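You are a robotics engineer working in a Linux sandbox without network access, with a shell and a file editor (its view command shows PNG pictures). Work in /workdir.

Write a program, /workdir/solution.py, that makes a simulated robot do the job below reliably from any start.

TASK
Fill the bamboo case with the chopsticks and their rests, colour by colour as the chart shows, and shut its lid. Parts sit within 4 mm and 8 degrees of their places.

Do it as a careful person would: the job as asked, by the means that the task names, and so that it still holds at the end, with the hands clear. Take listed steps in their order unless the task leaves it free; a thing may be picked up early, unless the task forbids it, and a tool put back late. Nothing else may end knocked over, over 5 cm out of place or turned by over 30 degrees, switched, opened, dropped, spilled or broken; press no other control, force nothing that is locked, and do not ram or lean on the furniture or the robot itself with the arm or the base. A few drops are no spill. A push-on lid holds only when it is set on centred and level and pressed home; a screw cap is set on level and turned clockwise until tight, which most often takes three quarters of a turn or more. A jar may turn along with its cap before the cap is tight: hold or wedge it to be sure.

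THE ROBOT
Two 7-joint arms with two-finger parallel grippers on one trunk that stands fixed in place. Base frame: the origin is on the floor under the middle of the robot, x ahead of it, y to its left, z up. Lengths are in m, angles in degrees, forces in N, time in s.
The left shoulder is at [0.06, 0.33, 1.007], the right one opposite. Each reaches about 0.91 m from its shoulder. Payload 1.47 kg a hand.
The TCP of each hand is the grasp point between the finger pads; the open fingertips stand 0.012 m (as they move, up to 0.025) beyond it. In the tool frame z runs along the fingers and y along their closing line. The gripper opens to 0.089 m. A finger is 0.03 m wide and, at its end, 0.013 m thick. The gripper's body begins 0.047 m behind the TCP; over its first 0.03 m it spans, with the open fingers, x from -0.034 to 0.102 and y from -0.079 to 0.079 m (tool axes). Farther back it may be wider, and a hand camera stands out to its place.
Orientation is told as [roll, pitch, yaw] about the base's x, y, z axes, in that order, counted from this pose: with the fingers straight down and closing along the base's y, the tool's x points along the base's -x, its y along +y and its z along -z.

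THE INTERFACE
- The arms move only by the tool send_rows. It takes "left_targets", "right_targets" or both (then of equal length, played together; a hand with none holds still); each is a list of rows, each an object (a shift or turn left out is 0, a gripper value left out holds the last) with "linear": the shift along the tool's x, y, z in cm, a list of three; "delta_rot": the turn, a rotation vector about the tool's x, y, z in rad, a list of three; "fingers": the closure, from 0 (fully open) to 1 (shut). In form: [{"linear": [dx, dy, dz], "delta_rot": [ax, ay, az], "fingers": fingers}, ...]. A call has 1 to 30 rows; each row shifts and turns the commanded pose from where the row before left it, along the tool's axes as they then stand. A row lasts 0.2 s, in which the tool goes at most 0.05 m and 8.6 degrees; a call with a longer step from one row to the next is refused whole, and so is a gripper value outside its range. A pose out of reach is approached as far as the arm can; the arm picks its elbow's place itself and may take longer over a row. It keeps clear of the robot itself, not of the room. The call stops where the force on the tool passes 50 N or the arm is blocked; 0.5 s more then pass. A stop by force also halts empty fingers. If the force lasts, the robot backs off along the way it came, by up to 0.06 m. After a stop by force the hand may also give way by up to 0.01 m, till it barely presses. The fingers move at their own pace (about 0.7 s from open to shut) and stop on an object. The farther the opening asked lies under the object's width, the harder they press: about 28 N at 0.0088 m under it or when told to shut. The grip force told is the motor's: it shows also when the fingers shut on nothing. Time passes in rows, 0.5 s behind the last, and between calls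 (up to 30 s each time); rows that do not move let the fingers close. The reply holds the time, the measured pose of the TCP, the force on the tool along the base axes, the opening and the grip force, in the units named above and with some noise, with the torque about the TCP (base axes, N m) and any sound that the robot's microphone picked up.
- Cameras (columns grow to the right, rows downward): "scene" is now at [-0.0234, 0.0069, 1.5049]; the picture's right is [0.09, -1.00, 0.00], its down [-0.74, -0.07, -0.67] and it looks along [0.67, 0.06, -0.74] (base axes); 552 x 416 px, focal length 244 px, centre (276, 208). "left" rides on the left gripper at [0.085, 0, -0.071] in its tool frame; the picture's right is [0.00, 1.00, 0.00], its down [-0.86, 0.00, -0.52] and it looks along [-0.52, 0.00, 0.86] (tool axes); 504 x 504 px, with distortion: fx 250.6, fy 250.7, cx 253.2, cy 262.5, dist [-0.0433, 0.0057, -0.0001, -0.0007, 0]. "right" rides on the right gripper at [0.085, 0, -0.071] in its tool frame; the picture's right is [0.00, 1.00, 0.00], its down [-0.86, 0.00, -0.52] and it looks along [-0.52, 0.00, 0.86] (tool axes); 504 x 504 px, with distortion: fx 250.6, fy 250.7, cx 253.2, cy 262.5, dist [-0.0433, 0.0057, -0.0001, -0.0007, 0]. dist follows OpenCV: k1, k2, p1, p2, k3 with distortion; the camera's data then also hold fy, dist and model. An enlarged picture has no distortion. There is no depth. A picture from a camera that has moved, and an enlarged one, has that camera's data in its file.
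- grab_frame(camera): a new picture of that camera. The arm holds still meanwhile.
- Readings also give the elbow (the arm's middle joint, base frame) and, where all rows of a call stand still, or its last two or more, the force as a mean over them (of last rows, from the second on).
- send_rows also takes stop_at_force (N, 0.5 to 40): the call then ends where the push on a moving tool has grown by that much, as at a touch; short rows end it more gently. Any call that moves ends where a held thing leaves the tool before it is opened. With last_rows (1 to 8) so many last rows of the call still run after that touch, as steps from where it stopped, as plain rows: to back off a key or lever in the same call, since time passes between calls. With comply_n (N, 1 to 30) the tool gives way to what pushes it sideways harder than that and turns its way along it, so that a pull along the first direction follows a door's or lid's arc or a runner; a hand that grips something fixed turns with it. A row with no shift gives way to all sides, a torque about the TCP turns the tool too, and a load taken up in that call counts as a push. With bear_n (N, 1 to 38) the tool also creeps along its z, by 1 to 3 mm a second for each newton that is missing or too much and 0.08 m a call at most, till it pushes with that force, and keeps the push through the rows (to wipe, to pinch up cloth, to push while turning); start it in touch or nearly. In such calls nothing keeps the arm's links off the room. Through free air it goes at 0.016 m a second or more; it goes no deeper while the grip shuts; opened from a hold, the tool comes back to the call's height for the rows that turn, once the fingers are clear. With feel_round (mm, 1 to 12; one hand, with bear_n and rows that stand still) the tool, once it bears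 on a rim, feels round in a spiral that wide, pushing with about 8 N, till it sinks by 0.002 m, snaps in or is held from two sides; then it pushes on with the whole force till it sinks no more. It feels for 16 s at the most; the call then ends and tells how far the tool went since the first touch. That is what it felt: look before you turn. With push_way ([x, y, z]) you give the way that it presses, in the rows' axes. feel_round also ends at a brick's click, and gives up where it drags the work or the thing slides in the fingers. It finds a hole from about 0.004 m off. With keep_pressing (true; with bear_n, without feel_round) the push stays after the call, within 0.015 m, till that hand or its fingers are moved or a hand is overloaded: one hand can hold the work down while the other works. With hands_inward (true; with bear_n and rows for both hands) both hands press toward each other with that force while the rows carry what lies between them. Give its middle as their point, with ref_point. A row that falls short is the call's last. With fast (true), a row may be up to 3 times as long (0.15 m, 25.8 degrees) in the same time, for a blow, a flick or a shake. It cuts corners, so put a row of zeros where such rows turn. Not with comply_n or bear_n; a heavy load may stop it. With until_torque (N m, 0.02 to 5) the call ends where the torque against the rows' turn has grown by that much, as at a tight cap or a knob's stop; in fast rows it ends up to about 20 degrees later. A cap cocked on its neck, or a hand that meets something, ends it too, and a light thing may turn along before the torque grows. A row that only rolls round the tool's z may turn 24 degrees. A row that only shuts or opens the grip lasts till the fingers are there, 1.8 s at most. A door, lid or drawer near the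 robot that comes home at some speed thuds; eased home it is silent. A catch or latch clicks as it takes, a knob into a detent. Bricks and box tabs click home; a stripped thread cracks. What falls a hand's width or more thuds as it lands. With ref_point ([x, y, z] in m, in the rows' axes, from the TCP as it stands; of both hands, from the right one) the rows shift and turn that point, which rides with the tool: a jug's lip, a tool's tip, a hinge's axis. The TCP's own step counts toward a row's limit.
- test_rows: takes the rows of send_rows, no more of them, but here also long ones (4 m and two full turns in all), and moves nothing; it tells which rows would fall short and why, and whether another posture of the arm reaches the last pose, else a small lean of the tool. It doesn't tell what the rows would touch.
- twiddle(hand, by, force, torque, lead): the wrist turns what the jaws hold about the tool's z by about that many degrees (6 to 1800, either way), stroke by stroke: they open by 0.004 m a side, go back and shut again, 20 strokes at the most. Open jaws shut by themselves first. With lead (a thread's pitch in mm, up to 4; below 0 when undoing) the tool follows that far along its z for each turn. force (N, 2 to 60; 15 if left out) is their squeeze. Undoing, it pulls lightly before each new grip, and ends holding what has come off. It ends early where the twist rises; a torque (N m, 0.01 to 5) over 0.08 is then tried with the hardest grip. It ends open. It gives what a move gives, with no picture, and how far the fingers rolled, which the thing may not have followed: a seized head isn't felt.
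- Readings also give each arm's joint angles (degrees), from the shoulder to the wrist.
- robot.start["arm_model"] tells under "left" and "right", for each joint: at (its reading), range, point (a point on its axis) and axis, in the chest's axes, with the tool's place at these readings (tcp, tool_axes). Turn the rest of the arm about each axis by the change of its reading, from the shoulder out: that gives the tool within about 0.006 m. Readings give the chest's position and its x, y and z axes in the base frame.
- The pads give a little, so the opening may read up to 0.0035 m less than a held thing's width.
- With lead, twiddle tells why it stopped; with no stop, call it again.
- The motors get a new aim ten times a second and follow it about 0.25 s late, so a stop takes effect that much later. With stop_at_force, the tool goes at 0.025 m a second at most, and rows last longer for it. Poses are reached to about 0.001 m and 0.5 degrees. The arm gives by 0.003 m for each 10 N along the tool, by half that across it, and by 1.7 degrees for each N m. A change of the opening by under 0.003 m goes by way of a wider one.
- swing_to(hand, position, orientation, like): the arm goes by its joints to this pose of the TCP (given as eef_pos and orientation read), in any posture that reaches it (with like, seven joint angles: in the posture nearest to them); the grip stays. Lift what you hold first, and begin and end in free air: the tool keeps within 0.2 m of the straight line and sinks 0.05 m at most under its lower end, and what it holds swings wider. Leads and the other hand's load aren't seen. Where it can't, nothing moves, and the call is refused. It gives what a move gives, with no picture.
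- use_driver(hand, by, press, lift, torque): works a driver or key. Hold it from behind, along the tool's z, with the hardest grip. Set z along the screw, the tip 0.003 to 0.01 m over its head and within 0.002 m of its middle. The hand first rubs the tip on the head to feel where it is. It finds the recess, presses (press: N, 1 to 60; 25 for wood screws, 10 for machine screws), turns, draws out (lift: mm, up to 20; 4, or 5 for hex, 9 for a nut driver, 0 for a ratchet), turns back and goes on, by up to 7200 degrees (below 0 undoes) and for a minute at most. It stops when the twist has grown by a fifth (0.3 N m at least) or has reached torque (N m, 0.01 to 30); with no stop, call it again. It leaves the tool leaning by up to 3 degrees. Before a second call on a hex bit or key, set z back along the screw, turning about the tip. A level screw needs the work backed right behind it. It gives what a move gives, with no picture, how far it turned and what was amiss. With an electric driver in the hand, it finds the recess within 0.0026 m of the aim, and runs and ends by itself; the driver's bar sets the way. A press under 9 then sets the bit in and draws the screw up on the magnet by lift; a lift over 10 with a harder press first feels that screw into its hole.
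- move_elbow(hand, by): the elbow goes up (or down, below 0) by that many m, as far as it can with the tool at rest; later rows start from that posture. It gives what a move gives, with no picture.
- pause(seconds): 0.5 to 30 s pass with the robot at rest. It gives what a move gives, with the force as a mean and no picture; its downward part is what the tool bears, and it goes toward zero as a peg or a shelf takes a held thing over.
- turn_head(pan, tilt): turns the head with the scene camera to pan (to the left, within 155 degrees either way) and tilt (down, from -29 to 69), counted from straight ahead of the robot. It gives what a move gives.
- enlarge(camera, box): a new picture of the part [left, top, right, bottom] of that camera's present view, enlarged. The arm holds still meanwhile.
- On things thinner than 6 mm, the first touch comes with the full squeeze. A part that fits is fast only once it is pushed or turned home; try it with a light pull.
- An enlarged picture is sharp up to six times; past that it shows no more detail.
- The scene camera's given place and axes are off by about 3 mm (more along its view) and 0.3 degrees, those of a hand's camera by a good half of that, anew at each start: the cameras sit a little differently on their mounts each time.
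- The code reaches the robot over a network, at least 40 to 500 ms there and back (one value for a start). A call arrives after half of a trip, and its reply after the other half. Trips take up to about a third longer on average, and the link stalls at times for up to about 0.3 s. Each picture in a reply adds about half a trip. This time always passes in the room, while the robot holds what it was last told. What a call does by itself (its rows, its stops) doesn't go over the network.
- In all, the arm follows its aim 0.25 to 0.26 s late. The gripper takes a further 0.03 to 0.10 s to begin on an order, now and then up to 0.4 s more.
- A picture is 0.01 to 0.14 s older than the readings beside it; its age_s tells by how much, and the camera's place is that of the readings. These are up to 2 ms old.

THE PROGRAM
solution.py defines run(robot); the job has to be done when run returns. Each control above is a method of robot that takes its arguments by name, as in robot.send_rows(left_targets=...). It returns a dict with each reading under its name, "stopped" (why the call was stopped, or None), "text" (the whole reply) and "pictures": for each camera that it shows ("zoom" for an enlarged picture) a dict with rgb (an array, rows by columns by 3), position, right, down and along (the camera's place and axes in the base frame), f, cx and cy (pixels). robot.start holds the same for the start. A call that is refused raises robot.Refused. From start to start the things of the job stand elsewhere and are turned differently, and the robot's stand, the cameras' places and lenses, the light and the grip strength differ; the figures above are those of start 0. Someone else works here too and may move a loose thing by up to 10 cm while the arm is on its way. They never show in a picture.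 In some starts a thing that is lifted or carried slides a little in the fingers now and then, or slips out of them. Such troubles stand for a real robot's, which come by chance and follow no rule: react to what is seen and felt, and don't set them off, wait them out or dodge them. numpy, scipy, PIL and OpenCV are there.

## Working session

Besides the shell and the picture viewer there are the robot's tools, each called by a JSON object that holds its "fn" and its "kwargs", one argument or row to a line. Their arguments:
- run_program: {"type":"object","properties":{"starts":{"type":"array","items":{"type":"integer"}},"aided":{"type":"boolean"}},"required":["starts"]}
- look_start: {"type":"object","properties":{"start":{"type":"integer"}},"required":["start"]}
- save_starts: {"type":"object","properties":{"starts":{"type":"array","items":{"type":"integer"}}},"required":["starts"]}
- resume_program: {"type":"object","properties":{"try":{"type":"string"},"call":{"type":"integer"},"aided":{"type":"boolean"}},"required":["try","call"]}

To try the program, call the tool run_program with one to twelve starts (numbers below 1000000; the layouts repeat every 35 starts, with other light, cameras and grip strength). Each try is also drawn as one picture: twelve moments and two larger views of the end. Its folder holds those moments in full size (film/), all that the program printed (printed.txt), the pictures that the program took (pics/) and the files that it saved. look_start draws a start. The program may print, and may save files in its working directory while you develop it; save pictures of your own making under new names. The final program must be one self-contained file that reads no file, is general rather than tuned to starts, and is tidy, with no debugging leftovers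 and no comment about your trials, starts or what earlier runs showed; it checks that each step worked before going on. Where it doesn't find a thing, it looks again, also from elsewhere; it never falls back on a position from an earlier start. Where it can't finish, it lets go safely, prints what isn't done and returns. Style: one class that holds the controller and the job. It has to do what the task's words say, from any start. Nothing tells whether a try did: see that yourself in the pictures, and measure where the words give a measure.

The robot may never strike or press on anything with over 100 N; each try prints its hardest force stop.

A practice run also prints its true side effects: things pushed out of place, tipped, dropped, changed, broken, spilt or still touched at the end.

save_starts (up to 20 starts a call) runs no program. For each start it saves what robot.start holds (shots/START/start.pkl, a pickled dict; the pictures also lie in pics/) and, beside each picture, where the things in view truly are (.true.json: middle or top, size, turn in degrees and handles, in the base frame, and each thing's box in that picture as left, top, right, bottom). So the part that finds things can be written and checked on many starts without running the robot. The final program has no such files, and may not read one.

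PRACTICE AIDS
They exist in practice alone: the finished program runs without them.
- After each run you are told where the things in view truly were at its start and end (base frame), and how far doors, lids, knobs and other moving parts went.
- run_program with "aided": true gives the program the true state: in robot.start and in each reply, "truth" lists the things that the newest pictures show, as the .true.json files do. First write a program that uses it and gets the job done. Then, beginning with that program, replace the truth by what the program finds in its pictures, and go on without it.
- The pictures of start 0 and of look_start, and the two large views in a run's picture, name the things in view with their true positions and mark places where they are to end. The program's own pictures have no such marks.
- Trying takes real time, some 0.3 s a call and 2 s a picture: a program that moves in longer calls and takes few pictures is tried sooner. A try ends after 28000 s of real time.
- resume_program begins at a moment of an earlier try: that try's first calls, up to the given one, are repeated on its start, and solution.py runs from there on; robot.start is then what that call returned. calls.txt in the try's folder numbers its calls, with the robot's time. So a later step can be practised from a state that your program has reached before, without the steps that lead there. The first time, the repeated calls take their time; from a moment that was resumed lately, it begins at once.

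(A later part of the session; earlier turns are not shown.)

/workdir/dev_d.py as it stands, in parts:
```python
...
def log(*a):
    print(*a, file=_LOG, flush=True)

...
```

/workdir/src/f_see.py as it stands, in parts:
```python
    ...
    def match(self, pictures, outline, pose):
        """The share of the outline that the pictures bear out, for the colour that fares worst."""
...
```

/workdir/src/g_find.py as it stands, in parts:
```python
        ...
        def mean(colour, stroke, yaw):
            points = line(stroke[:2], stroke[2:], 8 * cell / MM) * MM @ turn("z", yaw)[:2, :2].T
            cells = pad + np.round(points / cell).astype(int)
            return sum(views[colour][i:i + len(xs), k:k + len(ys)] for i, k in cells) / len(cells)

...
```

{"fn": "run_program", "kwargs": {
  "starts": [1015,1020,1023,1027,1034,1045],
  "aided": true
}}

```text
start 1015: the program ran to its end; ended at 889 s after 453 calls; force stops 0; side effects: none; picture: runs/018_start1015/film.png
truly, at the start (base frame, m): bamboo case middle [0.703, 0.061, 0.753], turned -87.0 degrees; red chopstick rest middle [0.557, -0.047, 0.748], turned -106.0 degrees; red chopstick middle [0.75, 0.383, 0.758], turned 0.0 degrees; red chopstick middle [0.75, -0.185, 0.758], turned 180.0 degrees; yellow chopstick rest middle [0.555, 0.436, 0.748], turned -54.0 degrees; yellow chopstick middle [0.75, 0.327, 0.758], turned 0.0 degrees; yellow chopstick middle [0.75, -0.241, 0.758], turned 180.0 degrees; green chopstick rest middle [0.593, -0.237, 0.748], turned 13.0 degrees; green chopstick middle [0.75, 0.411, 0.758], turned 0.0 degrees; green chopstick middle [0.75, -0.213, 0.758], turned 180.0 degrees; blue chopstick rest middle [0.57, 0.343, 0.748], turned 65.0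 degrees; blue chopstick middle [0.75, 0.299, 0.758], turned 0.0 degrees; blue chopstick middle [0.75, -0.157, 0.758], turned 180.0 degrees; black chopstick rest middle [0.538, -0.154, 0.748], turned 107.0 degrees; black chopstick middle [0.75, 0.355, 0.758], turned 0.0 degrees; black chopstick middle [0.75, -0.129, 0.758], turned 180.0 degrees
truly, at the end (base frame, m): bamboo case middle [0.702, 0.061, 0.753], turned -87.0 degrees; red chopstick rest middle [0.773, 0.182, 0.753], turned -86.0 degrees; red chopstick middle [0.773, 0.031, 0.758], turned -87.0 degrees; red chopstick middle [0.788, 0.033, 0.758], turned -86.0 degrees; yellow chopstick rest middle [0.733, 0.181, 0.753], turned -87.0 degrees; yellow chopstick middle [0.734, 0.028, 0.758], turned -86.0 degrees; yellow chopstick middle [0.751, 0.029, 0.758], turned -87.0 degrees; green chopstick rest middle [0.696, 0.176, 0.753], turned -87.0 degrees; green chopstick middle [0.712, 0.027, 0.758], turned -87.0 degrees; green chopstick middle [0.697, 0.027, 0.758], turned -87.0 degrees; blue chopstick rest middle [0.659, 0.174, 0.753], turned -87.0 degrees; blue chopstick middle [0.674, 0.025, 0.758], turned -87.0 degrees; blue chopstick middle [0.658, 0.025, 0.758], turned -87.0 degrees; black chopstick rest middle [0.62, 0.172, 0.753], turned -87.0 degrees; black chopstick middle [0.636, 0.023, 0.758], turned -87.0 degrees; black chopstick middle [0.75, -0.129, 0.758], turned 180.0 degrees
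Not done: not in its place: black chopstick. 14 of 15 parts are packed and the lid isn't shut.

start 1020: the program ran to its end; ended at 887 s after 400 calls; force stops 0; side effects: none; picture: runs/018_start1020/film.png
truly, at the start (base frame, m): bamboo case middle [0.66, 0.266, 0.753], turned -9.0 degrees; red chopstick rest middle [0.525, 0.097, 0.748], turned 129.0 degrees; red chopstick middle [0.7, 0.533, 0.758], turned 0.0 degrees; red chopstick middle [0.7, -0.035, 0.758], turned 180.0 degrees; yellow chopstick rest middle [0.536, 0.604, 0.748], turned -136.0 degrees; yellow chopstick middle [0.7, 0.477, 0.758], turned 0.0 degrees; yellow chopstick middle [0.7, -0.091, 0.758], turned 180.0 degrees; green chopstick rest middle [0.549, 0.013, 0.748], turned -126.0 degrees; green chopstick middle [0.7, 0.561, 0.758], turned 0.0 degrees; green chopstick middle [0.7, -0.063, 0.758], turned 180.0 degrees; blue chopstick rest middle [0.525, 0.447, 0.748], turned 26.0 degrees; blue chopstick middle [0.7, 0.449, 0.758], turned 0.0 degrees; blue chopstick middle [0.7, -0.007, 0.758], turned 180.0 degrees; black chopstick rest middle [0.501, 0.019, 0.748], turned -76.0 degrees; black chopstick middle [0.7, 0.505, 0.758], turned 0.0 degrees; black chopstick middle [0.7, 0.021, 0.758], turned 180.0 degrees
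truly, at the end (base frame, m): bamboo case middle [0.654, 0.232, 0.753], turned -9.0 degrees; red chopstick rest middle [0.55, 0.326, 0.753], turned 171.0 degrees; red chopstick middle [0.696, 0.294, 0.758], turned -9.0 degrees; red chopstick middle [0.698, 0.311, 0.758], turned -9.0 degrees; yellow chopstick rest middle [0.544, 0.286, 0.753], turned 171.0 degrees; yellow chopstick middle [0.694, 0.272, 0.758], turned -9.0 degrees; yellow chopstick middle [0.69, 0.257, 0.758], turned -9.0 degrees; green chopstick rest middle [0.542, 0.25, 0.756], turned -9.0 degrees; green chopstick middle [0.686, 0.22, 0.758], turned -9.0 degrees; green chopstick middle [0.689, 0.235, 0.758], turned -9.0 degrees; blue chopstick rest middle [0.525, 0.447, 0.748], turned 26.0 degrees; blue chopstick middle [0.678, 0.182, 0.758], turned -9.0 degrees; blue chopstick middle [0.683, 0.198, 0.758], turned -9.0 degrees; black chopstick rest middle [0.527, 0.175, 0.753], turned -8.0 degrees; black chopstick middle [0.673, 0.144, 0.758], turned -8.0 degrees; black chopstick middle [0.673, 0.161, 0.761], turned -9.0 degrees
Not done: not in its place: blue rest. 14 of 15 parts are packed and the lid isn't shut.

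start 1023: the program ran to its end; ended at 1316 s after 627 calls; force stops 0; side effects: none; picture: runs/018_start1023/film.png
truly, at the start (base frame, m): bamboo case middle [0.72, 0.149, 0.753], turned -19.0 degrees; red chopstick rest middle [0.595, -0.116, 0.748], turned 127.0 degrees; red chopstick middle [0.75, 0.433, 0.758], turned 0.0 degrees; red chopstick middle [0.75, -0.135, 0.758], turned 180.0 degrees; yellow chopstick rest middle [0.596, 0.509, 0.748], turned -34.0 degrees; yellow chopstick middle [0.75, 0.377, 0.758], turned 0.0 degrees; yellow chopstick middle [0.75, -0.191, 0.758], turned 180.0 degrees; green chopstick rest middle [0.601, -0.188, 0.748], turned 55.0 degrees; green chopstick middle [0.75, 0.461, 0.758], turned 0.0 degrees; green chopstick middle [0.75, -0.163, 0.758], turned 180.0 degrees; blue chopstick rest middle [0.569, 0.359, 0.748], turned -100.0 degrees; blue chopstick middle [0.75, 0.349, 0.758], turned 0.0 degrees; blue chopstick middle [0.75, -0.107, 0.758], turned 180.0 degrees; black chopstick rest middle [0.533, -0.167, 0.748], turned 162.0 degrees; black chopstick middle [0.75, 0.405, 0.758], turned 0.0 degrees; black chopstick middle [0.75, -0.079, 0.758], turned 180.0 degrees
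truly, at the end (base frame, m): bamboo case middle [0.708, 0.119, 0.753], turned -18.0 degrees; red chopstick rest middle [0.621, 0.228, 0.753], turned 162.0 degrees; red chopstick middle [0.761, 0.174, 0.758], turned -18.0 degrees; red chopstick middle [0.766, 0.189, 0.758], turned -18.0 degrees; yellow chopstick rest middle [0.61, 0.191, 0.753], turned -18.0 degrees; yellow chopstick middle [0.749, 0.138, 0.758], turned -18.0 degrees; yellow chopstick middle [0.754, 0.152, 0.758], turned -18.0 degrees; green chopstick rest middle [0.596, 0.155, 0.753], turned 162.0 degrees; green chopstick middle [0.737, 0.1, 0.758], turned -19.0 degrees; green chopstick middle [0.741, 0.116, 0.758], turned -18.0 degrees; blue chopstick rest middle [0.586, 0.12, 0.753], turned 161.0 degrees; blue chopstick middle [0.725, 0.065, 0.758], turned -18.0 degrees; blue chopstick middle [0.729, 0.081, 0.761], turned -18.0 degrees; black chopstick rest middle [0.533, -0.167, 0.748], turned 162.0 degrees; black chopstick middle [0.714, 0.029, 0.758], turned -18.0 degrees; black chopstick middle [0.718, 0.043, 0.758], turned -18.0 degrees
Not done: not in its place: black chopstick, black rest. 13 of 15 parts are packed and the lid isn't shut.

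start 1027: the program ran to its end; ended at 822 s after 430 calls; force stops 0; side effects: none; picture: runs/018_start1027/film.png
truly, at the start (base frame, m): bamboo case middle [0.598, 0.167, 0.753], turned -86.0 degrees; red chopstick rest middle [0.551, -0.062, 0.748], turned 115.0 degrees; red chopstick middle [0.7, 0.433, 0.758], turned 0.0 degrees; red chopstick middle [0.7, -0.135, 0.758], turned 180.0 degrees; yellow chopstick rest middle [0.499, 0.472, 0.748], turned 97.0 degrees; yellow chopstick middle [0.7, 0.377, 0.758], turned 0.0 degrees; yellow chopstick middle [0.7, -0.191, 0.758], turned 180.0 degrees; green chopstick rest middle [0.496, -0.203, 0.748], turned 0.0 degrees; green chopstick middle [0.7, 0.461, 0.758], turned 0.0 degrees; green chopstick middle [0.7, -0.163, 0.758], turned 180.0 degrees; blue chopstick rest middle [0.506, 0.403, 0.748], turned 6.0 degrees; blue chopstick middle [0.7, 0.349, 0.758], turned 0.0 degrees; blue chopstick middle [0.7, -0.107, 0.758], turned 180.0 degrees; black chopstick rest middle [0.5, -0.122, 0.748], turned -162.0 degrees; black chopstick middle [0.7, 0.405, 0.758], turned 0.0 degrees; black chopstick middle [0.7, -0.079, 0.758], turned 180.0 degrees
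truly, at the end (base frame, m): bamboo case middle [0.596, 0.166, 0.753], turned -86.0 degrees; red chopstick rest middle [0.664, 0.289, 0.753], turned -85.0 degrees; red chopstick middle [0.667, 0.139, 0.758], turned -86.0 degrees; red chopstick middle [0.683, 0.141, 0.758], turned -86.0 degrees; yellow chopstick rest middle [0.625, 0.285, 0.753], turned 94.0 degrees; yellow chopstick middle [0.646, 0.136, 0.758], turned -86.0 degrees; yellow chopstick middle [0.629, 0.137, 0.758], turned -86.0 degrees; green chopstick rest middle [0.588, 0.283, 0.753], turned -86.0 degrees; green chopstick middle [0.592, 0.134, 0.758], turned -86.0 degrees; green chopstick middle [0.607, 0.135, 0.758], turned -86.0 degrees; blue chopstick rest middle [0.551, 0.28, 0.753], turned -86.0 degrees; blue chopstick middle [0.569, 0.131, 0.758], turned -86.0 degrees; blue chopstick middle [0.553, 0.131, 0.758], turned -86.0 degrees; black chopstick rest middle [0.512, 0.277, 0.753], turned -86.0 degrees; black chopstick middle [0.531, 0.128, 0.758], turned -86.0 degrees; black chopstick middle [0.515, 0.13, 0.761], turned -86.0 degrees
Not done: the case can't be found. 15 of 15 parts are packed and the lid isn't shut.

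start 1034: the program ran to its end; ended at 1182 s after 585 calls; force stops 0; side effects: none; picture: runs/018_start1034/film.png
truly, at the start (base frame, m): bamboo case middle [0.545, 0.247, 0.753], turned -171.0 degrees; red chopstick rest middle [0.397, 0.007, 0.748], turned -30.0 degrees; red chopstick middle [0.6, 0.533, 0.758], turned 0.0 degrees; red chopstick middle [0.6, -0.035, 0.758], turned -180.0 degrees; yellow chopstick rest middle [0.427, 0.598, 0.748], turned -91.0 degrees; yellow chopstick middle [0.6, 0.477, 0.758], turned 0.0 degrees; yellow chopstick middle [0.6, -0.091, 0.758], turned -180.0 degrees; green chopstick rest middle [0.415, -0.106, 0.748], turned -161.0 degrees; green chopstick middle [0.6, 0.561, 0.758], turned 0.0 degrees; green chopstick middle [0.6, -0.063, 0.758], turned -180.0 degrees; blue chopstick rest middle [0.424, 0.507, 0.748], turned -127.0 degrees; blue chopstick middle [0.6, 0.449, 0.758], turned 0.0 degrees; blue chopstick middle [0.6, -0.007, 0.758], turned -180.0 degrees; black chopstick rest middle [0.407, -0.04, 0.748], turned -12.0 degrees; black chopstick middle [0.6, 0.505, 0.758], turned 0.0 degrees; black chopstick middle [0.6, 0.021, 0.758], turned -180.0 degrees
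truly, at the end (base frame, m): bamboo case middle [0.545, 0.246, 0.753], turned -171.0 degrees; red chopstick rest middle [0.672, 0.189, 0.753], turned 9.0 degrees; red chopstick middle [0.525, 0.158, 0.758], turned -171.0 degrees; red chopstick middle [0.524, 0.174, 0.758], turned -171.0 degrees; yellow chopstick rest middle [0.666, 0.227, 0.753], turned -171.0 degrees; yellow chopstick middle [0.522, 0.195, 0.758], turned -171.0 degrees; yellow chopstick middle [0.517, 0.21, 0.758], turned -171.0 degrees; green chopstick rest middle [0.662, 0.266, 0.753], turned 8.0 degrees; green chopstick middle [0.516, 0.233, 0.761], turned -171.0 degrees; green chopstick middle [0.513, 0.248, 0.758], turned -171.0 degrees; blue chopstick rest middle [0.654, 0.303, 0.753], turned -171.0 degrees; blue chopstick middle [0.511, 0.27, 0.761], turned -171.0 degrees; blue chopstick middle [0.505, 0.287, 0.758], turned -171.0 degrees; black chopstick rest middle [0.647, 0.341, 0.753], turned 10.0 degrees; black chopstick middle [0.503, 0.309, 0.758], turned -171.0 degrees; black chopstick middle [0.5, 0.323, 0.758], turned -171.0 degrees
Done: the case is packed and its lid is shut.

start 1045: the program ran to its end; ended at 1004 s after 456 calls; force stops 0; side effects: none; picture: runs/018_start1045/film.png
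truly, at the start (base frame, m): bamboo case middle [0.514, 0.048, 0.753], turned -92.0 degrees; red chopstick rest middle [0.371, 0.027, 0.748], turned 77.0 degrees; red chopstick middle [0.6, 0.383, 0.758], turned 0.0 degrees; red chopstick middle [0.6, -0.185, 0.758], turned 180.0 degrees; yellow chopstick rest middle [0.435, 0.421, 0.748], turned -123.0 degrees; yellow chopstick middle [0.6, 0.327, 0.758], turned 0.0 degrees; yellow chopstick middle [0.6, -0.241, 0.758], turned 180.0 degrees; green chopstick rest middle [0.444, -0.194, 0.748], turned -101.0 degrees; green chopstick middle [0.6, 0.411, 0.758], turned 0.0 degrees; green chopstick middle [0.6, -0.213, 0.758], turned 180.0 degrees; blue chopstick rest middle [0.451, 0.26, 0.748], turned 135.0 degrees; blue chopstick middle [0.6, 0.299, 0.758], turned 0.0 degrees; blue chopstick middle [0.6, -0.157, 0.758], turned 180.0 degrees; black chopstick rest middle [0.399, -0.208, 0.748], turned -67.0 degrees; black chopstick middle [0.6, 0.355, 0.758], turned 0.0 degrees; black chopstick middle [0.6, -0.129, 0.758], turned 180.0 degrees
truly, at the end (base frame, m): bamboo case middle [0.515, 0.048, 0.753], turned -92.0 degrees; red chopstick rest middle [0.594, 0.163, 0.753], turned 88.0 degrees; red chopstick middle [0.596, 0.012, 0.758], turned -92.0 degrees; red chopstick middle [0.581, 0.012, 0.758], turned -92.0 degrees; yellow chopstick rest middle [0.557, 0.164, 0.753], turned -92.0 degrees; yellow chopstick middle [0.559, 0.013, 0.758], turned -93.0 degrees; yellow chopstick middle [0.543, 0.014, 0.758], turned -92.0 degrees; green chopstick rest middle [0.519, 0.165, 0.753], turned 87.0 degrees; green chopstick middle [0.521, 0.015, 0.758], turned -92.0 degrees; green chopstick middle [0.505, 0.014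, 0.758], turned -92.0 degrees; blue chopstick rest middle [0.48, 0.165, 0.753], turned 88.0 degrees; blue chopstick middle [0.468, 0.017, 0.758], turned -92.0 degrees; blue chopstick middle [0.483, 0.015, 0.758], turned -92.0 degrees; black chopstick rest middle [0.444, 0.172, 0.756], turned 88.0 degrees; black chopstick middle [0.429, 0.017, 0.758], turned -92.0 degrees; black chopstick middle [0.6, -0.129, 0.758], turned 180.0 degrees
Not done: not in its place: black chopstick. 14 of 15 parts are packed and the lid isn't shut.
```

```bash
cd /workdir; for s in 1015 1020 1023 1027 1034 1045; do echo == $s; grep -E "REGAIN|SEARCH|GONE|ROOM|SLIP|PUT BACK|NO ROUTE|FAILED|SOUND|swung|NOT DONE|END|Trace|STOPOVER" runs/018_start$s/log.txt | cut -c1-150 | head -24; done
```

```text
== 1015
    swung [-40.0, -24.5, -0.3, 127.6, -0.2, 76.7, -40.4] -0.001 None
    swung [-11.1, -27.0, -23.7, 127.1, -10.5, 77.9, -30.1] 0.005 None
    MOVE FAILED right None [-2.6  3.1 -3.2] 0.3 [16.5, 43.6, 2.8, 73.3, -2.0, 63.3, 19.5] [-0.2, -0.2, -0.2]
    REGAIN CASE
    MOVE FAILED right None [ 4.5 -4.3  2.3] 0.7 [-27.2, -22.9, -11.0, 125.3, -4.2, 78.0, -36.6] [-0.3, -0.6, -0.8]
    REGAIN CASE
    swung [-41.4, -24.1, 0.8, 127.2, 0.2, 77.1, -40.6] 0.001 None
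    MOVE FAILED right None [ 1.5  1.1 -4.8] 0.3 [21.8, 63.8, 10.2, 55.4, -32.2, 38.4, -47.2] [-0.6, 0.6, 0.7]
    REGAIN CASE
    REGAIN CASE
    PUT BACK
    MOVE FAILED right None [-2.6  1.2  4.6] 0.2 [10.1, 57.4, 23.3, 57.6, -39.1, 45.3, -51.7] [0.1, 0.1, 0.4]
    MOVE FAILED right None [ 4.9 -3.  -2. ] 0.4 [-47.7, -23.4, 6.0, 126.9, 2.6, 76.3, -43.0] [0.9, -0.1, 0.5]
    swung [-11.4, -27.0, -23.3, 127.3, -10.7, 77.8, -30.0] 0.005 None
    swung [-42.6, -24.2, 1.7, 127.3, 0.8, 77.0, -41.2] 0.000 None
green rest 0.000 right cost 0.0 (180, 0.0) pitch 0 rolls 0 0 STOPOVER clock 537.3 820 droop 0.000
    swung [-41.6, -24.2, 0.9, 127.3, 0.4, 77.0, -40.6] -0.001 None
  ROOM None
    REGAIN CASE
    swung [-40.1, -24.1, -0.4, 127.3, -0.1, 77.0, -40.6] -0.003 None
  ROOM None
  ROOM None
NOT DONE not in its place: black chopstick
END 1220
== 1020
    swung [-14.3, -26.3, -21.2, 127.1, -9.2, 77.8, -31.6] 0.001 None
    swung [-16.3, -25.7, -19.6, 126.7, -8.4, 78.0, -32.2] 0.005 None
    NO ROUTE left [0.69980517 0.50321323 0.82545038] [0.69819397 0.30689806 0.81145009]
    PUT BACK
    MOVE FAILED left stopped in row 3 (left hand): the held thing left the tool; the commanded pose is now the measured one [  5.4 -17.9 -40.1] 0.1 [-
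  ROOM [-0.00627036 -0.03729203  0.        ]
    REGAIN CASE
    swung [-14.7, -26.2, -20.8, 127.0, -9.2, 78.0, -31.5] 0.004 None
    NO ROUTE left [0.65158038 0.21270758 0.91205185] [0.7244152  0.47424148 0.82547835]
    NO ROUTE left [0.65158038 0.21270758 0.91205185] [0.64953847 0.49564534 0.84926138]
    NO ROUTE left [0.65158038 0.21270758 0.91205185] [0.69937336 0.48213427 0.82217014]
  ROOM None
  ROOM None
  ROOM None
NOT DONE not in its place: blue rest
END 1172
== 1023
    swung [-12.4, -26.5, -22.5, 127.0, -10.1, 78.1, -30.8] 0.004 None
red chopstick 0.084 right cost 3.5 (0, 0.0) pitch 0 rolls -10 21 STOPOVER clock 97.1 389 droop 0.004
    swung [-17.1, -26.1, -19.0, 127.4, -8.5, 77.4, -32.2] 0.004 None
yellow chopstick 0.046 right cost 3.3 (0, 0.0) pitch 0 rolls -10 21 STOPOVER clock 260.5 588 droop 0.002
    NO ROUTE right [ 0.75185428 -0.20145035  0.82974764] [0.72704643 0.06776317 0.80901005]
    PUT BACK
yellow chopstick 0.046 right cost 3.6 (0, 0.025) pitch 0 rolls 0 28 STOPOVER clock 295.9 616 droop 0.009
    swung [-13.1, -26.6, -22.0, 127.2, -9.8, 77.9, -30.7] 0.003 None
    MOVE FAILED left stopped in row 3 (left hand): the held thing left the tool; the commanded pose is now the measured one [  3.7  -3.4 -42.4] 0.3 [2
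    NO ROUTE left [0.72516149 0.40431029 0.82555918] [0.73424076 0.16599969 0.80818312]
    PUT BACK
    NO ROUTE left [0.72433752 0.40391053 0.82608041] [0.73395773 0.16570905 0.80887607]
    PUT BACK
green chopstick 0.008 right cost 3.6 (0, 0.025) pitch 0 rolls 0 28 STOPOVER clock 500.7 864 droop 0.003
    swung [-13.0, -26.7, -22.1, 127.2, -9.9, 77.9, -30.8] 0.004 None
    MOVE FAILED left None [4.6 0.8 5.2] 0.6 [13.2, -33.0, -40.5, 124.7, -21.4, 82.5, -19.7] [0.6, 0.1, 1.1]
blue chopstick -0.030 right cost 3.7 (0, 0.0) pitch 0 rolls -10 21 STOPOVER clock 658.9 1060 droop 0.006
  ROOM [-0.01270443 -0.0358784  -0.        ]
    REGAIN CASE
    MOVE FAILED left None [-2.  -5.  -2.9] 0.4 [17.2, 30.6, -34.7, 106.5, 39.3, 64.2, 39.7] [-0.2, -0.1, -0.2]
    swung [-12.7, -26.5, -22.5, 127.1, -9.8, 77.9, -31.0] 0.004 None
  ROOM None
black rest -0.076 left cost 9.0 ends pitch 0 rolls 0 0 STOPOVER clock 945.4 1345 droop 0.006
  SEARCH [('black', 'rest')] [0.2607 0.7029 0.8217]
== 1027
    swung [-20.8, -25.5, -16.0, 127.3, -6.8, 77.2, -34.0] 0.005 None
    SLIPPED
  SEARCH [('red', 'chopstick')] [0.6624 0.1365 0.8166]
    MOVE FAILED left None [ 3.8 -0.5  4.7] 0.4 [63.6, 49.1, -30.2, 68.0, 19.0, 77.6, -29.5] [0.1, 0.4, 0.1]
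    swung [-20.2, -25.5, -16.4, 127.1, -7.1, 77.5, -33.6] 0.003 None
    REGAIN CASE
    REGAIN CASE
    REGAIN CASE
    swung [5.6, -31.6, -35.8, 126.7, -18.1, 80.2, -22.9] 0.019 None
NOT DONE the case can't be found
END 1201
== 1034
    swung [-15.0, -26.4, -20.5, 127.3, -9.1, 77.7, -31.6] 0.006 None
    swung [-10.4, -27.0, -24.1, 127.1, -10.9, 78.1, -29.9] 0.010 None
  SEARCH [('yellow', 'rest')] [0.54587452 0.24660088 0.73981732]
    REGAIN CASE
red rest 0.076 right cost 3.3 (180, 0.0) pitch -30 rolls 0 0 STOPOVER clock 227.5 484 droop 0.006
    swung [-16.0, -26.0, -19.7, 127.0, -8.6, 77.8, -32.2] 0.006 None
  SEARCH [('yellow', 'rest')] [0.428  0.6001 0.8218]
    REGAIN CASE
  SEARCH [('yellow', 'rest')] [0.4277 0.601  0.8201]
    REGAIN CASE
    swung [-16.0, -26.0, -19.7, 127.1, -8.6, 77.6, -32.1] 0.003 None
    NO ROUTE left [ 0.60082837 -0.01751658  0.82872824] [0.50378811 0.29287423 0.81197895]
    PUT BACK
    NO ROUTE left [ 0.62585729 -0.01761921  0.82869331] [0.52917077 0.29710674 0.81241171]
    PUT BACK
    NO ROUTE left [ 0.60128493 -0.00073661  0.82594141] [0.49938411 0.32544405 0.81592295]
    PUT BACK
    NO ROUTE left [ 0.62680833 -0.00132475  0.82616194] [0.52380885 0.3294518  0.81636494]
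    PUT BACK
    NO ROUTE left [ 0.60224482 -0.00113972  0.82596187] [0.49937393 0.3252923  0.81470283]
    PUT BACK
    MOVE FAILED left None [-0.7  3.1  4.1] 0.3 [36.1, 59.4, 13.3, 45.6, -25.7, 90.6, 47.6] [0.4, -0.3, 0.3]
    NO ROUTE left [0.62685813 0.00079137 0.82857467] [0.52524134 0.3294585  0.8145238 ]
    PUT BACK
== 1045
    swung [-17.4, -26.1, -18.7, 127.4, -8.3, 77.3, -32.3] 0.005 None
    MOVE FAILED left None [-1.5 -1.5  5.2] 0.3 [-18.3, -26.3, -17.7, 126.8, -7.8, 78.3, -32.6] [0.6, -0.2, -0.2]
    MOVE FAILED right None [-3.5  4.4  3.5] 0.6 [24.5, 21.7, 1.2, 107.4, -0.3, 50.7, 25.3] [-0.2, 0.5, 0.2]
    swung [-23.2, -25.3, -14.0, 127.4, -6.0, 77.0, -34.6] 0.003 None
  ROOM None
    swung [-24.7, -24.9, -12.6, 127.3, -5.6, 77.2, -35.0] -0.000 None
    swung [-23.6, -25.0, -13.6, 127.2, -5.9, 77.2, -34.7] 0.003 None
  ROOM None
  ROOM None
NOT DONE not in its place: black chopstick
END 1385
```

```bash
cd /workdir && f(){ grep -v "guess\|  #\|parked\|swung" runs/018_start$1/log.txt | grep -A$3 -E "^$2" | cut -c1-200; }; f 1027 "black chopstick -0.084" 18; f 1034 "green chopstick -0.008" 18;  f 1020 "green rest" 18; f 1045 "black rest" 18
```

```text
black chopstick -0.084 right cost 7.1 (0, 0.0) pitch 0 rolls 0 7 direct clock 604.4 970 droop 0.001
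    examine black chopstick 0.98 0.97 0 [-0.2  0.9  1.2] [-0.  -0.1 -0.4] TRUE-est [-0.1  0.6 -0.3] yaw 0.2 tilt 0 z [0.754, 0.761]
    sag [2.2 0.2 1.3]
    creep [-0.3 -0.2  0.7] [-0.6, -0.1, -0.1] False
    gripped 0.0062 of 0.0060 [0.4, 0.2, 0.3]
    lifted 0.0062 [0.4, 0.6, -1.0]
    hold 0.61 0.57 [-2.8 -0.3 -0. ] [ 0.  -1.2  0. ] exp TRUE-est [-0.7  0.  -0.7] yaw 0.4 tilt 7 z [0.793, 0.802]
    case [ 0.2 -0.3 -0. ] 0.03 0.92
    sag [2.7 0.2 2.7]
    creep [-0.5  1.   1.1] [0.1, 1.2, -0.2] False
    case [ 0.1 -1.1 -0. ] 0.10 0.97
    seat 0.52 free 0.58 [-1.3  0.   0. ] [-2.7  0.2  3.2] [ 0.   2.2 -0.2]
    examine black chopstick 0.52 0.54 0 [-0.2 -0.7 -0. ] [-0.  -0.1  0.2] TRUE-est [ 0.6 -0.4  3.3] yaw 0.2 tilt 2 z [0.753, 0.768]
  SEATED
black rest -0.076 left cost 0.1 (0, 0.0) pitch 0 rolls 0 0 direct clock 643.4 1003 droop 0.010
    examine black rest 0.94 0.89 0 [ 0.4  0.5 -0.6] [-0.   0.   1.4] TRUE-est [-0.5  0.7  0.3] yaw 0.8 tilt 0 z [0.74, 0.757]
    sag [-0.3  1.6  0.7]
    creep [-0.6 -1.6  0.7] [-0.1, 0.0, -0.3] False
    gripped 0.0161 of 0.0160 [-0.2, 0.3, -0.2]
green chopstick -0.008 left cost 2.6 (0, 0.0) pitch 0 rolls 0 28 direct clock 520.7 851 droop -0.001
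    examine green chopstick 0.85 0.80 0 [ 0.  -0.9 -0.1] [-0.  -0.4 -0.1] TRUE-est [0.8 0.2 1.4] yaw 0.2 tilt 0 z [0.754, 0.761]
    sag [-0.2 -0.3  0.7]
    creep [ 1.  -0.  -0.1] [-0.7, 0.3, 0.7] False
    gripped 0.0057 of 0.0060 [0.7, -0.1, 0.2]
    lifted 0.0057 [-0.4, 0.0, -0.2]
    hold 0.48 0.69 [-0.2 -0.6  0.2] [-0.  -1.4 -0.2] exp TRUE-est [ 1.3 -0.8  0.8] yaw -0.2 tilt 28 z [0.787, 0.8]
    case [ 0.  -0.6  0. ] 0.01 0.81
    sag [-0.8  0.4  0.7]
    creep [ 1.   0.7 -0. ] [0.3, -0.5, -1.1] False
    case [-0.1  0.1  0. ] 0.02 0.99
    seat 0.72 free 0.79 [-1.2  0.4 -0. ] [-0.4  1.2 -1.5] [ 0.  -0.4 -0.2]
    examine green chopstick 0.72 0.59 0 [0.  1.1 0. ] [-0.  -0.5  0.2] TRUE-est [1.7 0.7 0.2] yaw 0.7 tilt 0 z [0.754, 0.761]
  SEATED
green rest 0.000 left cost 0.0 (0, 0.0) pitch 0 rolls 0 0 direct clock 560.7 912 droop -0.001
    examine green rest 0.94 0.89 0 [ 1.6 -0.5  0.3] [0.  0.  0.4] TRUE-est [-1.7  0.6 -0.2] yaw -0.6 tilt 0 z [0.74, 0.757]
    sag [ 1.4 -0.4 -0.7]
    creep [ 1.  -0.4 -0.4] [-0.5, -0.3, -0.4] False
    gripped 0.0160 of 0.0160 [0.5, 0.0, 0.4]
green rest 0.000 left cost 0.0 (0, 0.0) pitch 0 rolls 0 0 direct clock 516.2 758 droop 0.020
    examine green rest 0.98 0.98 0 [ 1.8  0.2 -1.7] [-0.   0.  -0.5] TRUE-est [-0.7 -1.4  1. ] yaw -0.5 tilt 0 z [0.74, 0.757]
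    sag [-0.4  1.5 -0.5]
    creep [-0.2 -1.6 -0.2] [1.1, -0.3, 0.2] False
    gripped 0.0163 of 0.0160 [-0.2, -0.5, 0.1]
    lifted 0.0163 [-0.1, 0.2, 0.5]
    hold 0.69 0.78 [ 2.4  0.1 -1. ] [ 0.  0. -0.] exp TRUE-est [-0.6 -0.4  1.6] yaw 0.3 tilt 0 z [0.777, 0.794]
    case [0.2 0.2 0. ] 0.07 0.94
    sag [ 0.6  1.9 -0. ]
    creep [0.6 0.4 3. ] [0.5, -0.9, 0.8] True
    case [-0.2  0.3 -0. ] 0.01 0.94
    seat 0.56 free 0.65 [ 0.9 -0.   0. ] [3.7 0.  0.9] [   0.3   -0.  -179.9]
    examine green rest 0.56 0.37 0 [-0.1  0.2 -0. ] [   0.3   -0.  -179.9] TRUE-est [ 3.8 -0.3  2.4] yaw -0.2 tilt 7 z [0.745, 0.767]
  SEATED
blue chopstick -0.030 left cost 1.5 (180, 0.0) pitch -10 rolls 0 0 direct clock 548.3 792 droop 0.007
    examine blue chopstick 0.96 0.93 0 [-0.4 -0.3 -0.9] [-0.  -0.1 -0.2] TRUE-est [-1.1  0.2  0.1] yaw 0.0 tilt 0 z [0.754, 0.761]
    sag [-1.1 -1.2 -0.3]
    creep [0.9 0.8 0.1] [-0.4, 0.7, -0.1] False
    gripped 0.0058 of 0.0060 [0.2, -0.5, 1.2]
black rest -0.076 left cost 0.2 (0, 0.0) pitch 0 rolls 0 0 direct clock 859.3 1236 droop -0.001
    examine black rest 0.90 0.89 0 [ 0.6 -0.5 -0.8] [ 0.   0.  -0.9] TRUE-est [-1.7 -0.1  0.2] yaw 0.6 tilt 0 z [0.74, 0.757]
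    sag [ 0.3 -0.5  3.2]
    creep [ 1.5 -1.2  0.3] [-0.5, -1.1, 0.3] False
    gripped 0.0160 of 0.0160 [0.1, 1.3, 0.5]
    lifted 0.016 [0.2, 0.3, -0.3]
    hold 0.22 0.83 [ 3.6 -1.6 -0.5] [-0.   0.3 -0.7] exp TRUE-est [-0.7 -0.1  1.3] yaw -0.1 tilt 0 z [0.777, 0.794]
    case [ 0.8 -0.1  0. ] 0.01 0.75
    sag [ 0.4 -0.1  0.5]
    creep [-0.1 -0.5  4. ] [-0.2, 0.7, 2.0] True
    hold 0.54 0.91 [-1.8 -0.8 -2.7] [-0.   2.5 -0.4] exp TRUE-est [-5.3  0.1  0.8] yaw 0.0 tilt 0 z [0.775, 0.792]
    case [0.2 0.1 0. ] 0.01 0.89
    sag [-0.9 -0.3 -0. ]
    creep [ 0.6 -0.5  4.3] [-1.1, 0.2, -0.2] True
    case [-0.3  0.1 -0. ] 0.01 0.73
    seat 0.55 free 0.64 [ 0.  -0.2  0. ] [-7.4 -0.9  3.3] [-0.  -0.   1.3]
    examine black rest 0.55 0.51 0 [-0.8 -0.7  0. ] [-0.   0.  -1.4] TRUE-est [-4.9  1.3  2.5] yaw 1.4 tilt 7 z [0.745, 0.767]
  SEATED
    case [-0.3 -0.5 -0. ] 0.07 0.97
```

```bash
cd /workdir && grep -h inspect runs/018_start*/log.txt | awk '{print}' | cut -c1-130 | sort -k4,4n | awk '!s[$0]++' | head -24; echo; grep -h inspect runs/018_start*/log.txt | grep -v "tilt 0" | cut -c1-130 | head
```

```text
  inspect blue rest 0.35 0.36 TRUE-est [ 1.4 -0.3 -0.5] yaw 0.0 tilt 0 z [0.745, 0.762]
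  inspect blue rest 0.37 0.39 TRUE-est [-0.   0.1 -0.7] yaw 0.1 tilt 0 z [0.745, 0.762]
  inspect green rest 0.42 0.51 TRUE-est [4.6 0.7 2.4] yaw -0.3 tilt 7 z [0.745, 0.767]
  inspect black rest 0.44 0.57 TRUE-est [-4.5  1.5  2.5] yaw 0.0 tilt 7 z [0.745, 0.767]
  inspect blue rest 0.45 0.45 TRUE-est [ 0.5  1.  -0.4] yaw -0.1 tilt 0 z [0.745, 0.762]
  inspect red rest 0.45 0.49 TRUE-est [ 0.2  0.8 -0.6] yaw 0.1 tilt 0 z [0.745, 0.762]
  inspect green rest 0.48 0.52 TRUE-est [4.5 0.7 2.4] yaw -0.3 tilt 7 z [0.745, 0.767]
  inspect blue rest 0.49 0.48 TRUE-est [ 0.5  0.8 -0.4] yaw -0.1 tilt 0 z [0.745, 0.762]
  inspect blue rest 0.49 0.49 TRUE-est [ 1.3 -0.3 -0.5] yaw 0.0 tilt 0 z [0.745, 0.762]
  inspect blue rest 0.50 0.50 TRUE-est [ 0.5  0.8 -0.4] yaw -0.1 tilt 0 z [0.745, 0.762]
  inspect red chopstick 0.50 0.76 TRUE-est [0.5 0.8 0.4] yaw 0.1 tilt 0 z [0.754, 0.761]
  inspect black rest 0.51 0.49 TRUE-est [-4.5  1.6  2.5] yaw 0.0 tilt 7 z [0.745, 0.767]
  inspect black rest 0.51 0.57 TRUE-est [-4.4  1.5  2.5] yaw 0.0 tilt 7 z [0.745, 0.767]
  inspect blue chopstick 0.51 0.57 TRUE-est [-1.1  0.6  3.4] yaw 0.1 tilt 45 z [0.752, 0.77]
  inspect green chopstick 0.51 0.50 TRUE-est [ 0.6 -0.8  0.4] yaw -0.9 tilt 45 z [0.753, 0.763]
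  inspect green rest 0.52 0.55 TRUE-est [-0.2  0.8 -0.5] yaw -1.0 tilt 0 z [0.745, 0.762]
  inspect blue chopstick 0.53 0.60 TRUE-est [-1.1  0.6  3.4] yaw 0.1 tilt 45 z [0.752, 0.77]
  inspect black chopstick 0.54 0.58 TRUE-est [-1.4 -0.   3.3] yaw 0.1 tilt 2 z [0.753, 0.768]
  inspect blue rest 0.54 0.53 TRUE-est [ 1.2 -0.2 -0.5] yaw 0.0 tilt 0 z [0.745, 0.762]
  inspect green rest 0.54 0.55 TRUE-est [ 0.   0.7 -0.5] yaw -1.0 tilt 0 z [0.745, 0.762]
  inspect red rest 0.54 0.55 TRUE-est [ 0.   1.1 -0.6] yaw 0.2 tilt 0 z [0.745, 0.762]
  inspect yellow chopstick 0.55 0.62 TRUE-est [1.4 0.4 0.2] yaw 0.7 tilt 45 z [0.753, 0.763]
  inspect black rest 0.56 0.55 TRUE-est [ 0.3 -0.1 -0.4] yaw -0.1 tilt 0 z [0.745, 0.762]
  inspect green chopstick 0.56 0.58 TRUE-est [ 0.5 -0.4  0.4] yaw -0.8 tilt 45 z [0.753, 0.763]

  inspect red chopstick 0.70 0.74 TRUE-est [-1.3  0.   0.6] yaw 0.9 tilt 45 z [0.753, 0.763]
  inspect red chopstick 0.81 0.86 TRUE-est [-0.1  0.9  0.6] yaw -0.1 tilt 45 z [0.753, 0.763]
  inspect yellow chopstick 0.75 0.80 TRUE-est [0.7 0.9 0.6] yaw -0.1 tilt 19 z [0.754, 0.762]
  inspect yellow chopstick 0.82 0.86 TRUE-est [ 0.8 -0.2  0.6] yaw 0.9 tilt 9 z [0.754, 0.762]
  inspect green chopstick 0.69 0.72 TRUE-est [-0.2  0.8  0.6] yaw -0.1 tilt 16 z [0.754, 0.762]
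  inspect blue chopstick 0.79 0.81 TRUE-est [-0.3 -0.2  0.6] yaw -0.1 tilt 45 z [0.753, 0.763]
  inspect red chopstick 0.70 0.72 TRUE-est [-1.3  0.1  0.6] yaw 0.9 tilt 45 z [0.753, 0.763]
  inspect red chopstick 0.78 0.81 TRUE-est [-0.1  1.   0.6] yaw -0.1 tilt 45 z [0.753, 0.763]
  inspect yellow chopstick 0.70 0.67 TRUE-est [0.7 0.9 0.6] yaw -0.1 tilt 19 z [0.754, 0.762]
  inspect yellow chopstick 0.76 0.82 TRUE-est [ 0.7 -0.1  0.6] yaw 0.9 tilt 9 z [0.754, 0.762]
```

```bash
cd /workdir && cat > st.py <<'E'
import re,sys,glob,numpy as np
np.set_printoptions(suppress=True,precision=1,linewidth=200)
def vs(l): return [np.array([float(x) for x in m.replace(',',' ').split()]) for m in re.findall(r'\[([-\d., e+]+)\]',l)]
H=[];S=[]
for f in sorted(glob.glob(f'runs/{sys.argv[1]}_start*/log.txt')):
    L=[l for l in open(f)]; s=f.split('start')[1].split('/')[0]; cur=None
    for i,l in enumerate(L):
        if re.match(r'(red|yellow|green|blue|black) ',l): cur=l.split()[:4]; first=True
        if l.startswith('    hold') and 'TRUE' in l and first:
            v=vs(l); H.append((s,cur,l.split()[1:3],v[0],v[1],v[2],l.split('yaw')[1].split()[0],v[3],L[i-1].strip())); first=False
        if l.startswith('    seat'):
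            n=[x for x in L[i+1:i+3] if x.startswith('    examine')]
            if n and 'TRUE' in n[0]: S.append((s,cur,l.split()[1],l.split()[3],*vs(l),vs(n[0])[-1],vs(n[0])[-2],L[i-2].strip()))
for kind in ('chopstick','rest'):
    T=np.array([h[5] for h in H if h[1][1]==kind]); F=np.array([h[3] for h in H if h[1][1]==kind])
    print(kind,len(T),'true-exp mean',T.mean(0),'sd',T.std(0),' fit mean',F.mean(0),'sd',F.std(0))
for h in H:
    if abs(h[5]).max()>2.2 or abs(float(h[6]))>1.5: print(*h)
print('seat')
for s in S:
    hi=s[7][1]>(0.7645 if s[1][1]=='chopstick' else 0.7635)
    if hi or abs(s[5]).max()>2.0 or abs(s[6][1])>1: print('HIGH' if hi else '    ',*s)
print(len(S))
E
python st.py 018 | cut -c1-200
```

```text
chopstick 70 true-exp mean [ 0.2 -0.1  0. ] sd [0.8 0.4 0.7]  fit mean [-0.2 -0.3  0.3] sd [1.6 0.4 0.4]
rest 31 true-exp mean [-0.1  0.   0.6] sd [1.2 0.3 0.7]  fit mean [ 0.5 -0.2 -0.7] sd [1.6 0.6 0.7]
1023 ['blue', 'chopstick', '-0.030', 'left'] ['0.46', '0.62'] [-1.7 -0.9  0.3] [0.  0.  0.2] [-1.1  0.1  3. ] -0.5 [0.8 0.8] #93
1034 ['black', 'rest', '-0.076', 'right'] ['0.28', '0.48'] [-0.1 -0.6 -0.6] [-0.  -2.   1.3] [2.6 0.3 0.2] -0.3 [0.8 0.8] #132
seat
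     1015 ['green', 'chopstick', '0.008', 'left'] 0.69 0.77 [ 0.2 -0.1  0. ] [ 0.8 -0.6  2.7] [-0.   2.   0.4] [0.8 0.8] [0.8 0.5 0.6] #61
     1015 ['blue', 'chopstick', '-0.030', 'left'] 0.72 0.77 [ 1.2 -0.3  0. ] [ 1.5 -0.5  3. ] [-0.   2.   0.1] [0.8 0.8] [-0.1 -0.2  0.6] #82
     1015 ['black', 'chopstick', '-0.068', 'left'] 0.75 0.77 [ 1.1 -0.5  0. ] [ 1.1 -0.5  1.6] [ 0.   1.5 -0.4] [0.8 0.8] [-0.  -0.1  0.6] #98
     1015 ['black', 'rest', '-0.076', 'left'] 0.70 0.71 [ 0.6 -0.2  0. ] [-1.1  0.1  2.5] [ 0.  -0.1 -0.1] [0.7 0.8] [-0.3 -0.1 -0.4] #107
     1020 ['red', 'chopstick', '0.084', 'left'] 0.64 0.69 [-1.4  0.1  0. ] [-1.2 -0.3  2.6] [-0.   1.1  0.4] [0.8 0.8] [ 0.7 -0.3  0.4] #16
     1020 ['yellow', 'chopstick', '0.046', 'left'] 0.72 0.78 [ 0.1 -0.2  0. ] [-0.2 -0.6  2.5] [-0.   1.7 -0.1] [0.8 0.8] [ 1.5 -0.5  0.4] #37
     1020 ['yellow', 'chopstick', '0.030', 'left'] 0.61 0.65 [-1.3  0.1  0. ] [-1.2 -0.   2.1] [ 0.   1.5 -0.2] [0.8 0.8] [ 1.2 -0.   0.4] #42
HIGH 1020 ['green', 'chopstick', '0.008', 'left'] 0.59 0.72 [-2.4 -0.3  0. ] [-2.3 -0.2  3.4] [-0.   2.5 -0.1] [0.8 0.8] [ 0.6 -0.4  0. ] #52
HIGH 1020 ['green', 'chopstick', '0.008', 'left'] 0.55 0.77 [-2.1  0.1  0. ] [-2.2 -0.2  3.8] [0.  2.4 0.2] [0.8 0.8] [ 0.8 -0.3 -0.4] #54
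HIGH 1020 ['green', 'rest', '0.000', 'left'] 0.56 0.65 [ 0.9 -0.   0. ] [3.7 0.  0.9] [   0.3   -0.  -179.9] [0.7 0.8] [ 3.8 -0.3  2.4] #67
HIGH 1020 ['blue', 'chopstick', '-0.030', 'left'] 0.52 0.73 [-2.2  0.1  0. ] [-2.9 -0.1  3.6] [-0.   2.3  0. ] [0.8 0.8] [ 0.5  0.3 -0.2] #72
HIGH 1020 ['blue', 'chopstick', '-0.030', 'left'] 0.53 0.74 [-1.1  0.1  0. ] [-3.  -0.2  3.6] [-0.   2.3  0.1] [0.8 0.8] [ 0.5  0.3 -0.2] #74
     1020 ['blue', 'chopstick', '-0.046', 'left'] 0.79 0.79 [-0.9  0.7  0. ] [-1.   0.2  2.3] [0.  1.4 0.4] [0.8 0.8] [ 0.4 -0.3  0.4] #84
HIGH 1020 ['black', 'chopstick', '-0.068', 'left'] 0.63 0.71 [1.6 0.2 0. ] [-2.6  0.6  3.8] [-0.   2.2  0.2] [0.8 0.8] [-3.8  0.6  3.4] #89
     1020 ['black', 'chopstick', '-0.084', 'left'] 0.77 0.80 [0.  0.2 0. ] [-0.   0.2  2.6] [0.  1.4 0.4] [0.8 0.8] [ 0.5 -0.2  0.4] #94
     1023 ['red', 'chopstick', '0.084', 'left'] 0.62 0.65 [0.2 0.4 0. ] [0.1 0.8 3.1] [-0.   1.6 -0.2] [0.8 0.8] [0.1 0.6 0.4] #19
     1023 ['yellow', 'chopstick', '0.046', 'right'] 0.96 0.95 [ 1.1 -0.5 -0. ] [ 2.2  0.3 -1.2] [ 0.  -0.2  0. ] [0.8 0.8] [-0.8  0.5  0.4] #39
     1023 ['yellow', 'chopstick', '0.046', 'left'] 0.66 0.65 [ 1.  -0.6  0. ] [ 0.6 -0.3  4.4] [-0.   1.4 -0.3] [0.8 0.8] [-0.3  0.2  0.4] #41
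     1023 ['yellow', 'chopstick', '0.046', 'left'] 0.61 0.71 [1.4 0.6 0. ] [0.9 1.  4.3] [ 0.   1.5 -0.1] [0.8 0.8] [ 0.7  0.3 -3.9] #43
     1023 ['green', 'chopstick', '0.008', 'right'] 0.79 0.86 [ 0.4 -0.2 -0. ] [ 1.7  0.7 -2.1] [ 0.  -0.6 -0.5] [0.8 0.8] [-0.3  1.1  0.4] #68
     1023 ['green', 'chopstick', '0.008', 'left'] 0.75 0.69 [-0.  -0.4  0. ] [-0.  -0.2  2.7] [ 0.   1.6 -0.3] [0.8 0.8] [-0.   0.7  0.4] #70
     1023 ['green', 'chopstick', '0.008', 'left'] 0.72 0.72 [-0.6 -0.7  0. ] [-0.6 -0.7  2.7] [ 0.   1.6 -0.2] [0.8 0.8] [-0.1  0.2  0.4] #73
     1023 ['green', 'rest', '0.000', 'right'] 0.91 0.94 [-1.4 -0.8 -0. ] [-2.1 -0.8 -0.2] [-0.  -0.1  0.4] [0.7 0.8] [-0.2  0.9 -0.6] #85
HIGH 1023 ['blue', 'chopstick', '-0.030', 'right'] 0.67 0.85 [-1.8  0.3  0. ] [-3.1 -1.   3.3] [0.  2.1 0.5] [0.8 0.8] [0.6 0.6 0.2] #90
HIGH 1023 ['blue', 'chopstick', '-0.030', 'left'] 0.55 0.59 [-1.7 -0.8  0. ] [-3.2 -0.8  5. ] [-0.   2.2  0.1] [0.8 0.8] [-1.3  0.3  3.4] #92
HIGH 1023 ['blue', 'chopstick', '-0.030', 'left'] 0.67 0.75 [-1.8  0.5  0. ] [-1.8 -0.   4.6] [-0.   2.7  0.6] [0.8 0.8] [ 0.5 -0.2  3.4] #95
     1023 ['blue', 'chopstick', '-0.046', 'left'] 0.70 0.71 [-0.5  0.1  0. ] [-0.7 -0.1  2.4] [0.  1.7 0.2] [0.8 0.8] [0.4 0.7 0.4] #102
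HIGH 1023 ['black', 'chopstick', '-0.068', 'right'] 0.58 0.86 [-3.  -0.2  0. ] [-5.4 -2.8  4. ] [-0.   1.8  0.9] [0.8 0.8] [ 1.4  0.9 -0.5] #112
     1023 ['black', 'chopstick', '-0.068', 'left'] 0.68 0.68 [-0.  -0.1  0. ] [-0.1 -0.4  2.7] [-0.   1.6  0.4] [0.8 0.8] [ 0.6 -0.3  0.4] #117
     1023 ['black', 'chopstick', '-0.084', 'left'] 0.58 0.68 [1.4 0.5 0. ] [1.2 0.3 3.1] [-0.   2.4  0.2] [0.8 0.8] [ 0.   0.8 -2.7] #122
     1027 ['green', 'chopstick', '-0.008', 'left'] 0.72 0.70 [-1.2  0.5  0. ] [-1.3  0.3  1.9] [-0.   1.4  0.4] [0.8 0.8] [ 1.1 -0.1  0.3] #60
     1027 ['blue', 'chopstick', '-0.030', 'left'] 0.80 0.78 [-0.1 -0.5  0. ] [-0.1 -0.9  2.3] [-0.   1.6  0.4] [0.8 0.8] [ 0.7 -0.1  0.3] #70
     1027 ['black', 'chopstick', '-0.068', 'left'] 0.69 0.70 [ 0.3 -0.4  0. ] [ 0.4 -0.7  2.3] [0.  1.8 0.3] [0.8 0.8] [ 1.3 -0.5  0.3] #85
HIGH 1027 ['black', 'chopstick', '-0.084', 'right'] 0.52 0.58 [-1.3  0.   0. ] [-2.7  0.2  3.2] [ 0.   2.2 -0.2] [0.8 0.8] [ 0.6 -0.4  3.3] #90
     1034 ['red', 'chopstick', '0.084', 'left'] 0.70 0.76 [ 1.7 -0.4 -0. ] [ 2.5 -0.4 -0.8] [-0.   0.1 -0.1] [0.8 0.8] [1.9 0.1 0.2] #20
HIGH 1034 ['yellow', 'chopstick', '0.046', 'left'] 0.67 0.78 [-3.  -0.3  0. ] [-3.3 -0.8  3. ] [-0.   2.2  0.1] [0.8 0.8] [1.2 0.1 0.3] #40
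HIGH 1034 ['yellow', 'chopstick', '0.046', 'left'] 0.56 0.77 [-2.4 -0.4  0. ] [-3.4 -0.9  3.1] [-0.   2.  -0.1] [0.8 0.8] [1.3 0.2 0.2] #42
HIGH 1034 ['green', 'chopstick', '0.008', 'left'] 0.78 0.77 [-2.2 -0.5  0. ] [-2.1 -0.3  3.3] [ 0.   2.5 -0.5] [0.8 0.8] [ 0.9 -0.4  3.2] #72
     1034 ['green', 'rest', '0.000', 'left'] 0.70 0.74 [-1.1 -0.7 -0. ] [-2.2 -0.9 -0.1] [ 0.  -0.2 -1. ] [0.7 0.8] [ 0.8  0.6 -0.8] #83
HIGH 1034 ['blue', 'chopstick', '-0.030', 'left'] 0.73 0.79 [-2.4 -0.6  0. ] [-2.4  0.2  3.3] [-0.   2.3 -0.7] [0.8 0.8] [1.4 0.4 3.2] #88
HIGH 1034 ['blue', 'chopstick', '-0.046', 'left'] 0.70 0.85 [-1.8  0.5  0. ] [-4.7  0.6  1.8] [-0.   1.7 -0.5] [0.8 0.8] [ 1.2 -0.4  1.5] #99
HIGH 1034 ['blue', 'chopstick', '-0.046', 'left'] 0.56 0.74 [-2.2  0.2 -0. ] [-4.3  0.5  1.9] [-0.   1.8 -0.7] [0.8 0.8] [ 0.6 -0.2  1.4] #101
     1034 ['blue', 'rest', '-0.038', 'left'] 0.60 0.59 [-0.4 -0.6 -0. ] [ 6.2 -0.6 -0.9] [  0.2   0.  179.7] [0.7 0.8] [ 1.2  0.7 -0.8] #109
     1045 ['red', 'chopstick', '0.084', 'left'] 0.82 0.76 [-0.2  0.7  0. ] [-0.2  0.6  1.6] [0.  1.1 0.3] [0.8 0.8] [0.3 0.8 0.5] #16
HIGH 1045 ['red', 'chopstick', '0.068', 'right'] 0.61 0.88 [-0.9 -0.5  0. ] [-2.2 -1.3  3.2] [0.  2.1 0.3] [0.8 0.8] [1.  0.9 0.4] #21
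HIGH 1045 ['red', 'chopstick', '0.068', 'right'] 0.62 0.85 [-0.2  0.1  0. ] [-2.7 -1.2  3.4] [0.  1.7 0.2] [0.8 0.8] [1.6 0.7 0.2] #23
     1045 ['yellow', 'chopstick', '0.046', 'left'] 0.82 0.78 [-0.1 -0.1  0. ] [-0.1 -0.3  2.4] [-0.   1.5 -0.3] [0.8 0.8] [0.8 0.4 0.5] #42
     1045 ['green', 'chopstick', '0.008', 'left'] 0.83 0.78 [-1.   0.3  0. ] [-1.   0.4  1.5] [0.  1.1 0.2] [0.8 0.8] [0.9 0.7 0.5] #57
HIGH 1045 ['green', 'chopstick', '-0.008', 'right'] 0.48 0.88 [-1.  -0.3  0. ] [-2.3 -1.5  3.1] [-0.   2.1  0.4] [0.8 0.8] [0.7 0.7 0.4] #62
HIGH 1045 ['green', 'chopstick', '-0.008', 'right'] 0.57 0.80 [-1.  -0.1  0. ] [-3.7 -1.4  4.2] [-0.   2.   0.5] [0.8 0.8] [ 2.1  0.8 -0.6] #64
     1045 ['green', 'chopstick', '-0.008', 'left'] 0.77 0.71 [-1.4  0.   0. ] [-1.3 -0.6  1.9] [-0.   1.4  0.6] [0.8 0.8] [ 0.8 -0.2  0.5] #66
     1045 ['black', 'chopstick', '-0.084', 'left'] 0.72 0.63 [ 1.2 -0.3 -0. ] [1.4 0.1 2.6] [-0.   2.  -0.3] [0.8 0.8] [ 0.3 -0.1  0.5] #110
HIGH 1045 ['black', 'rest', '-0.076', 'left'] 0.55 0.64 [ 0.  -0.2  0. ] [-7.4 -0.9  3.3] [-0.  -0.   1.3] [0.7 0.8] [-4.9  1.3  2.5] #116
111
```

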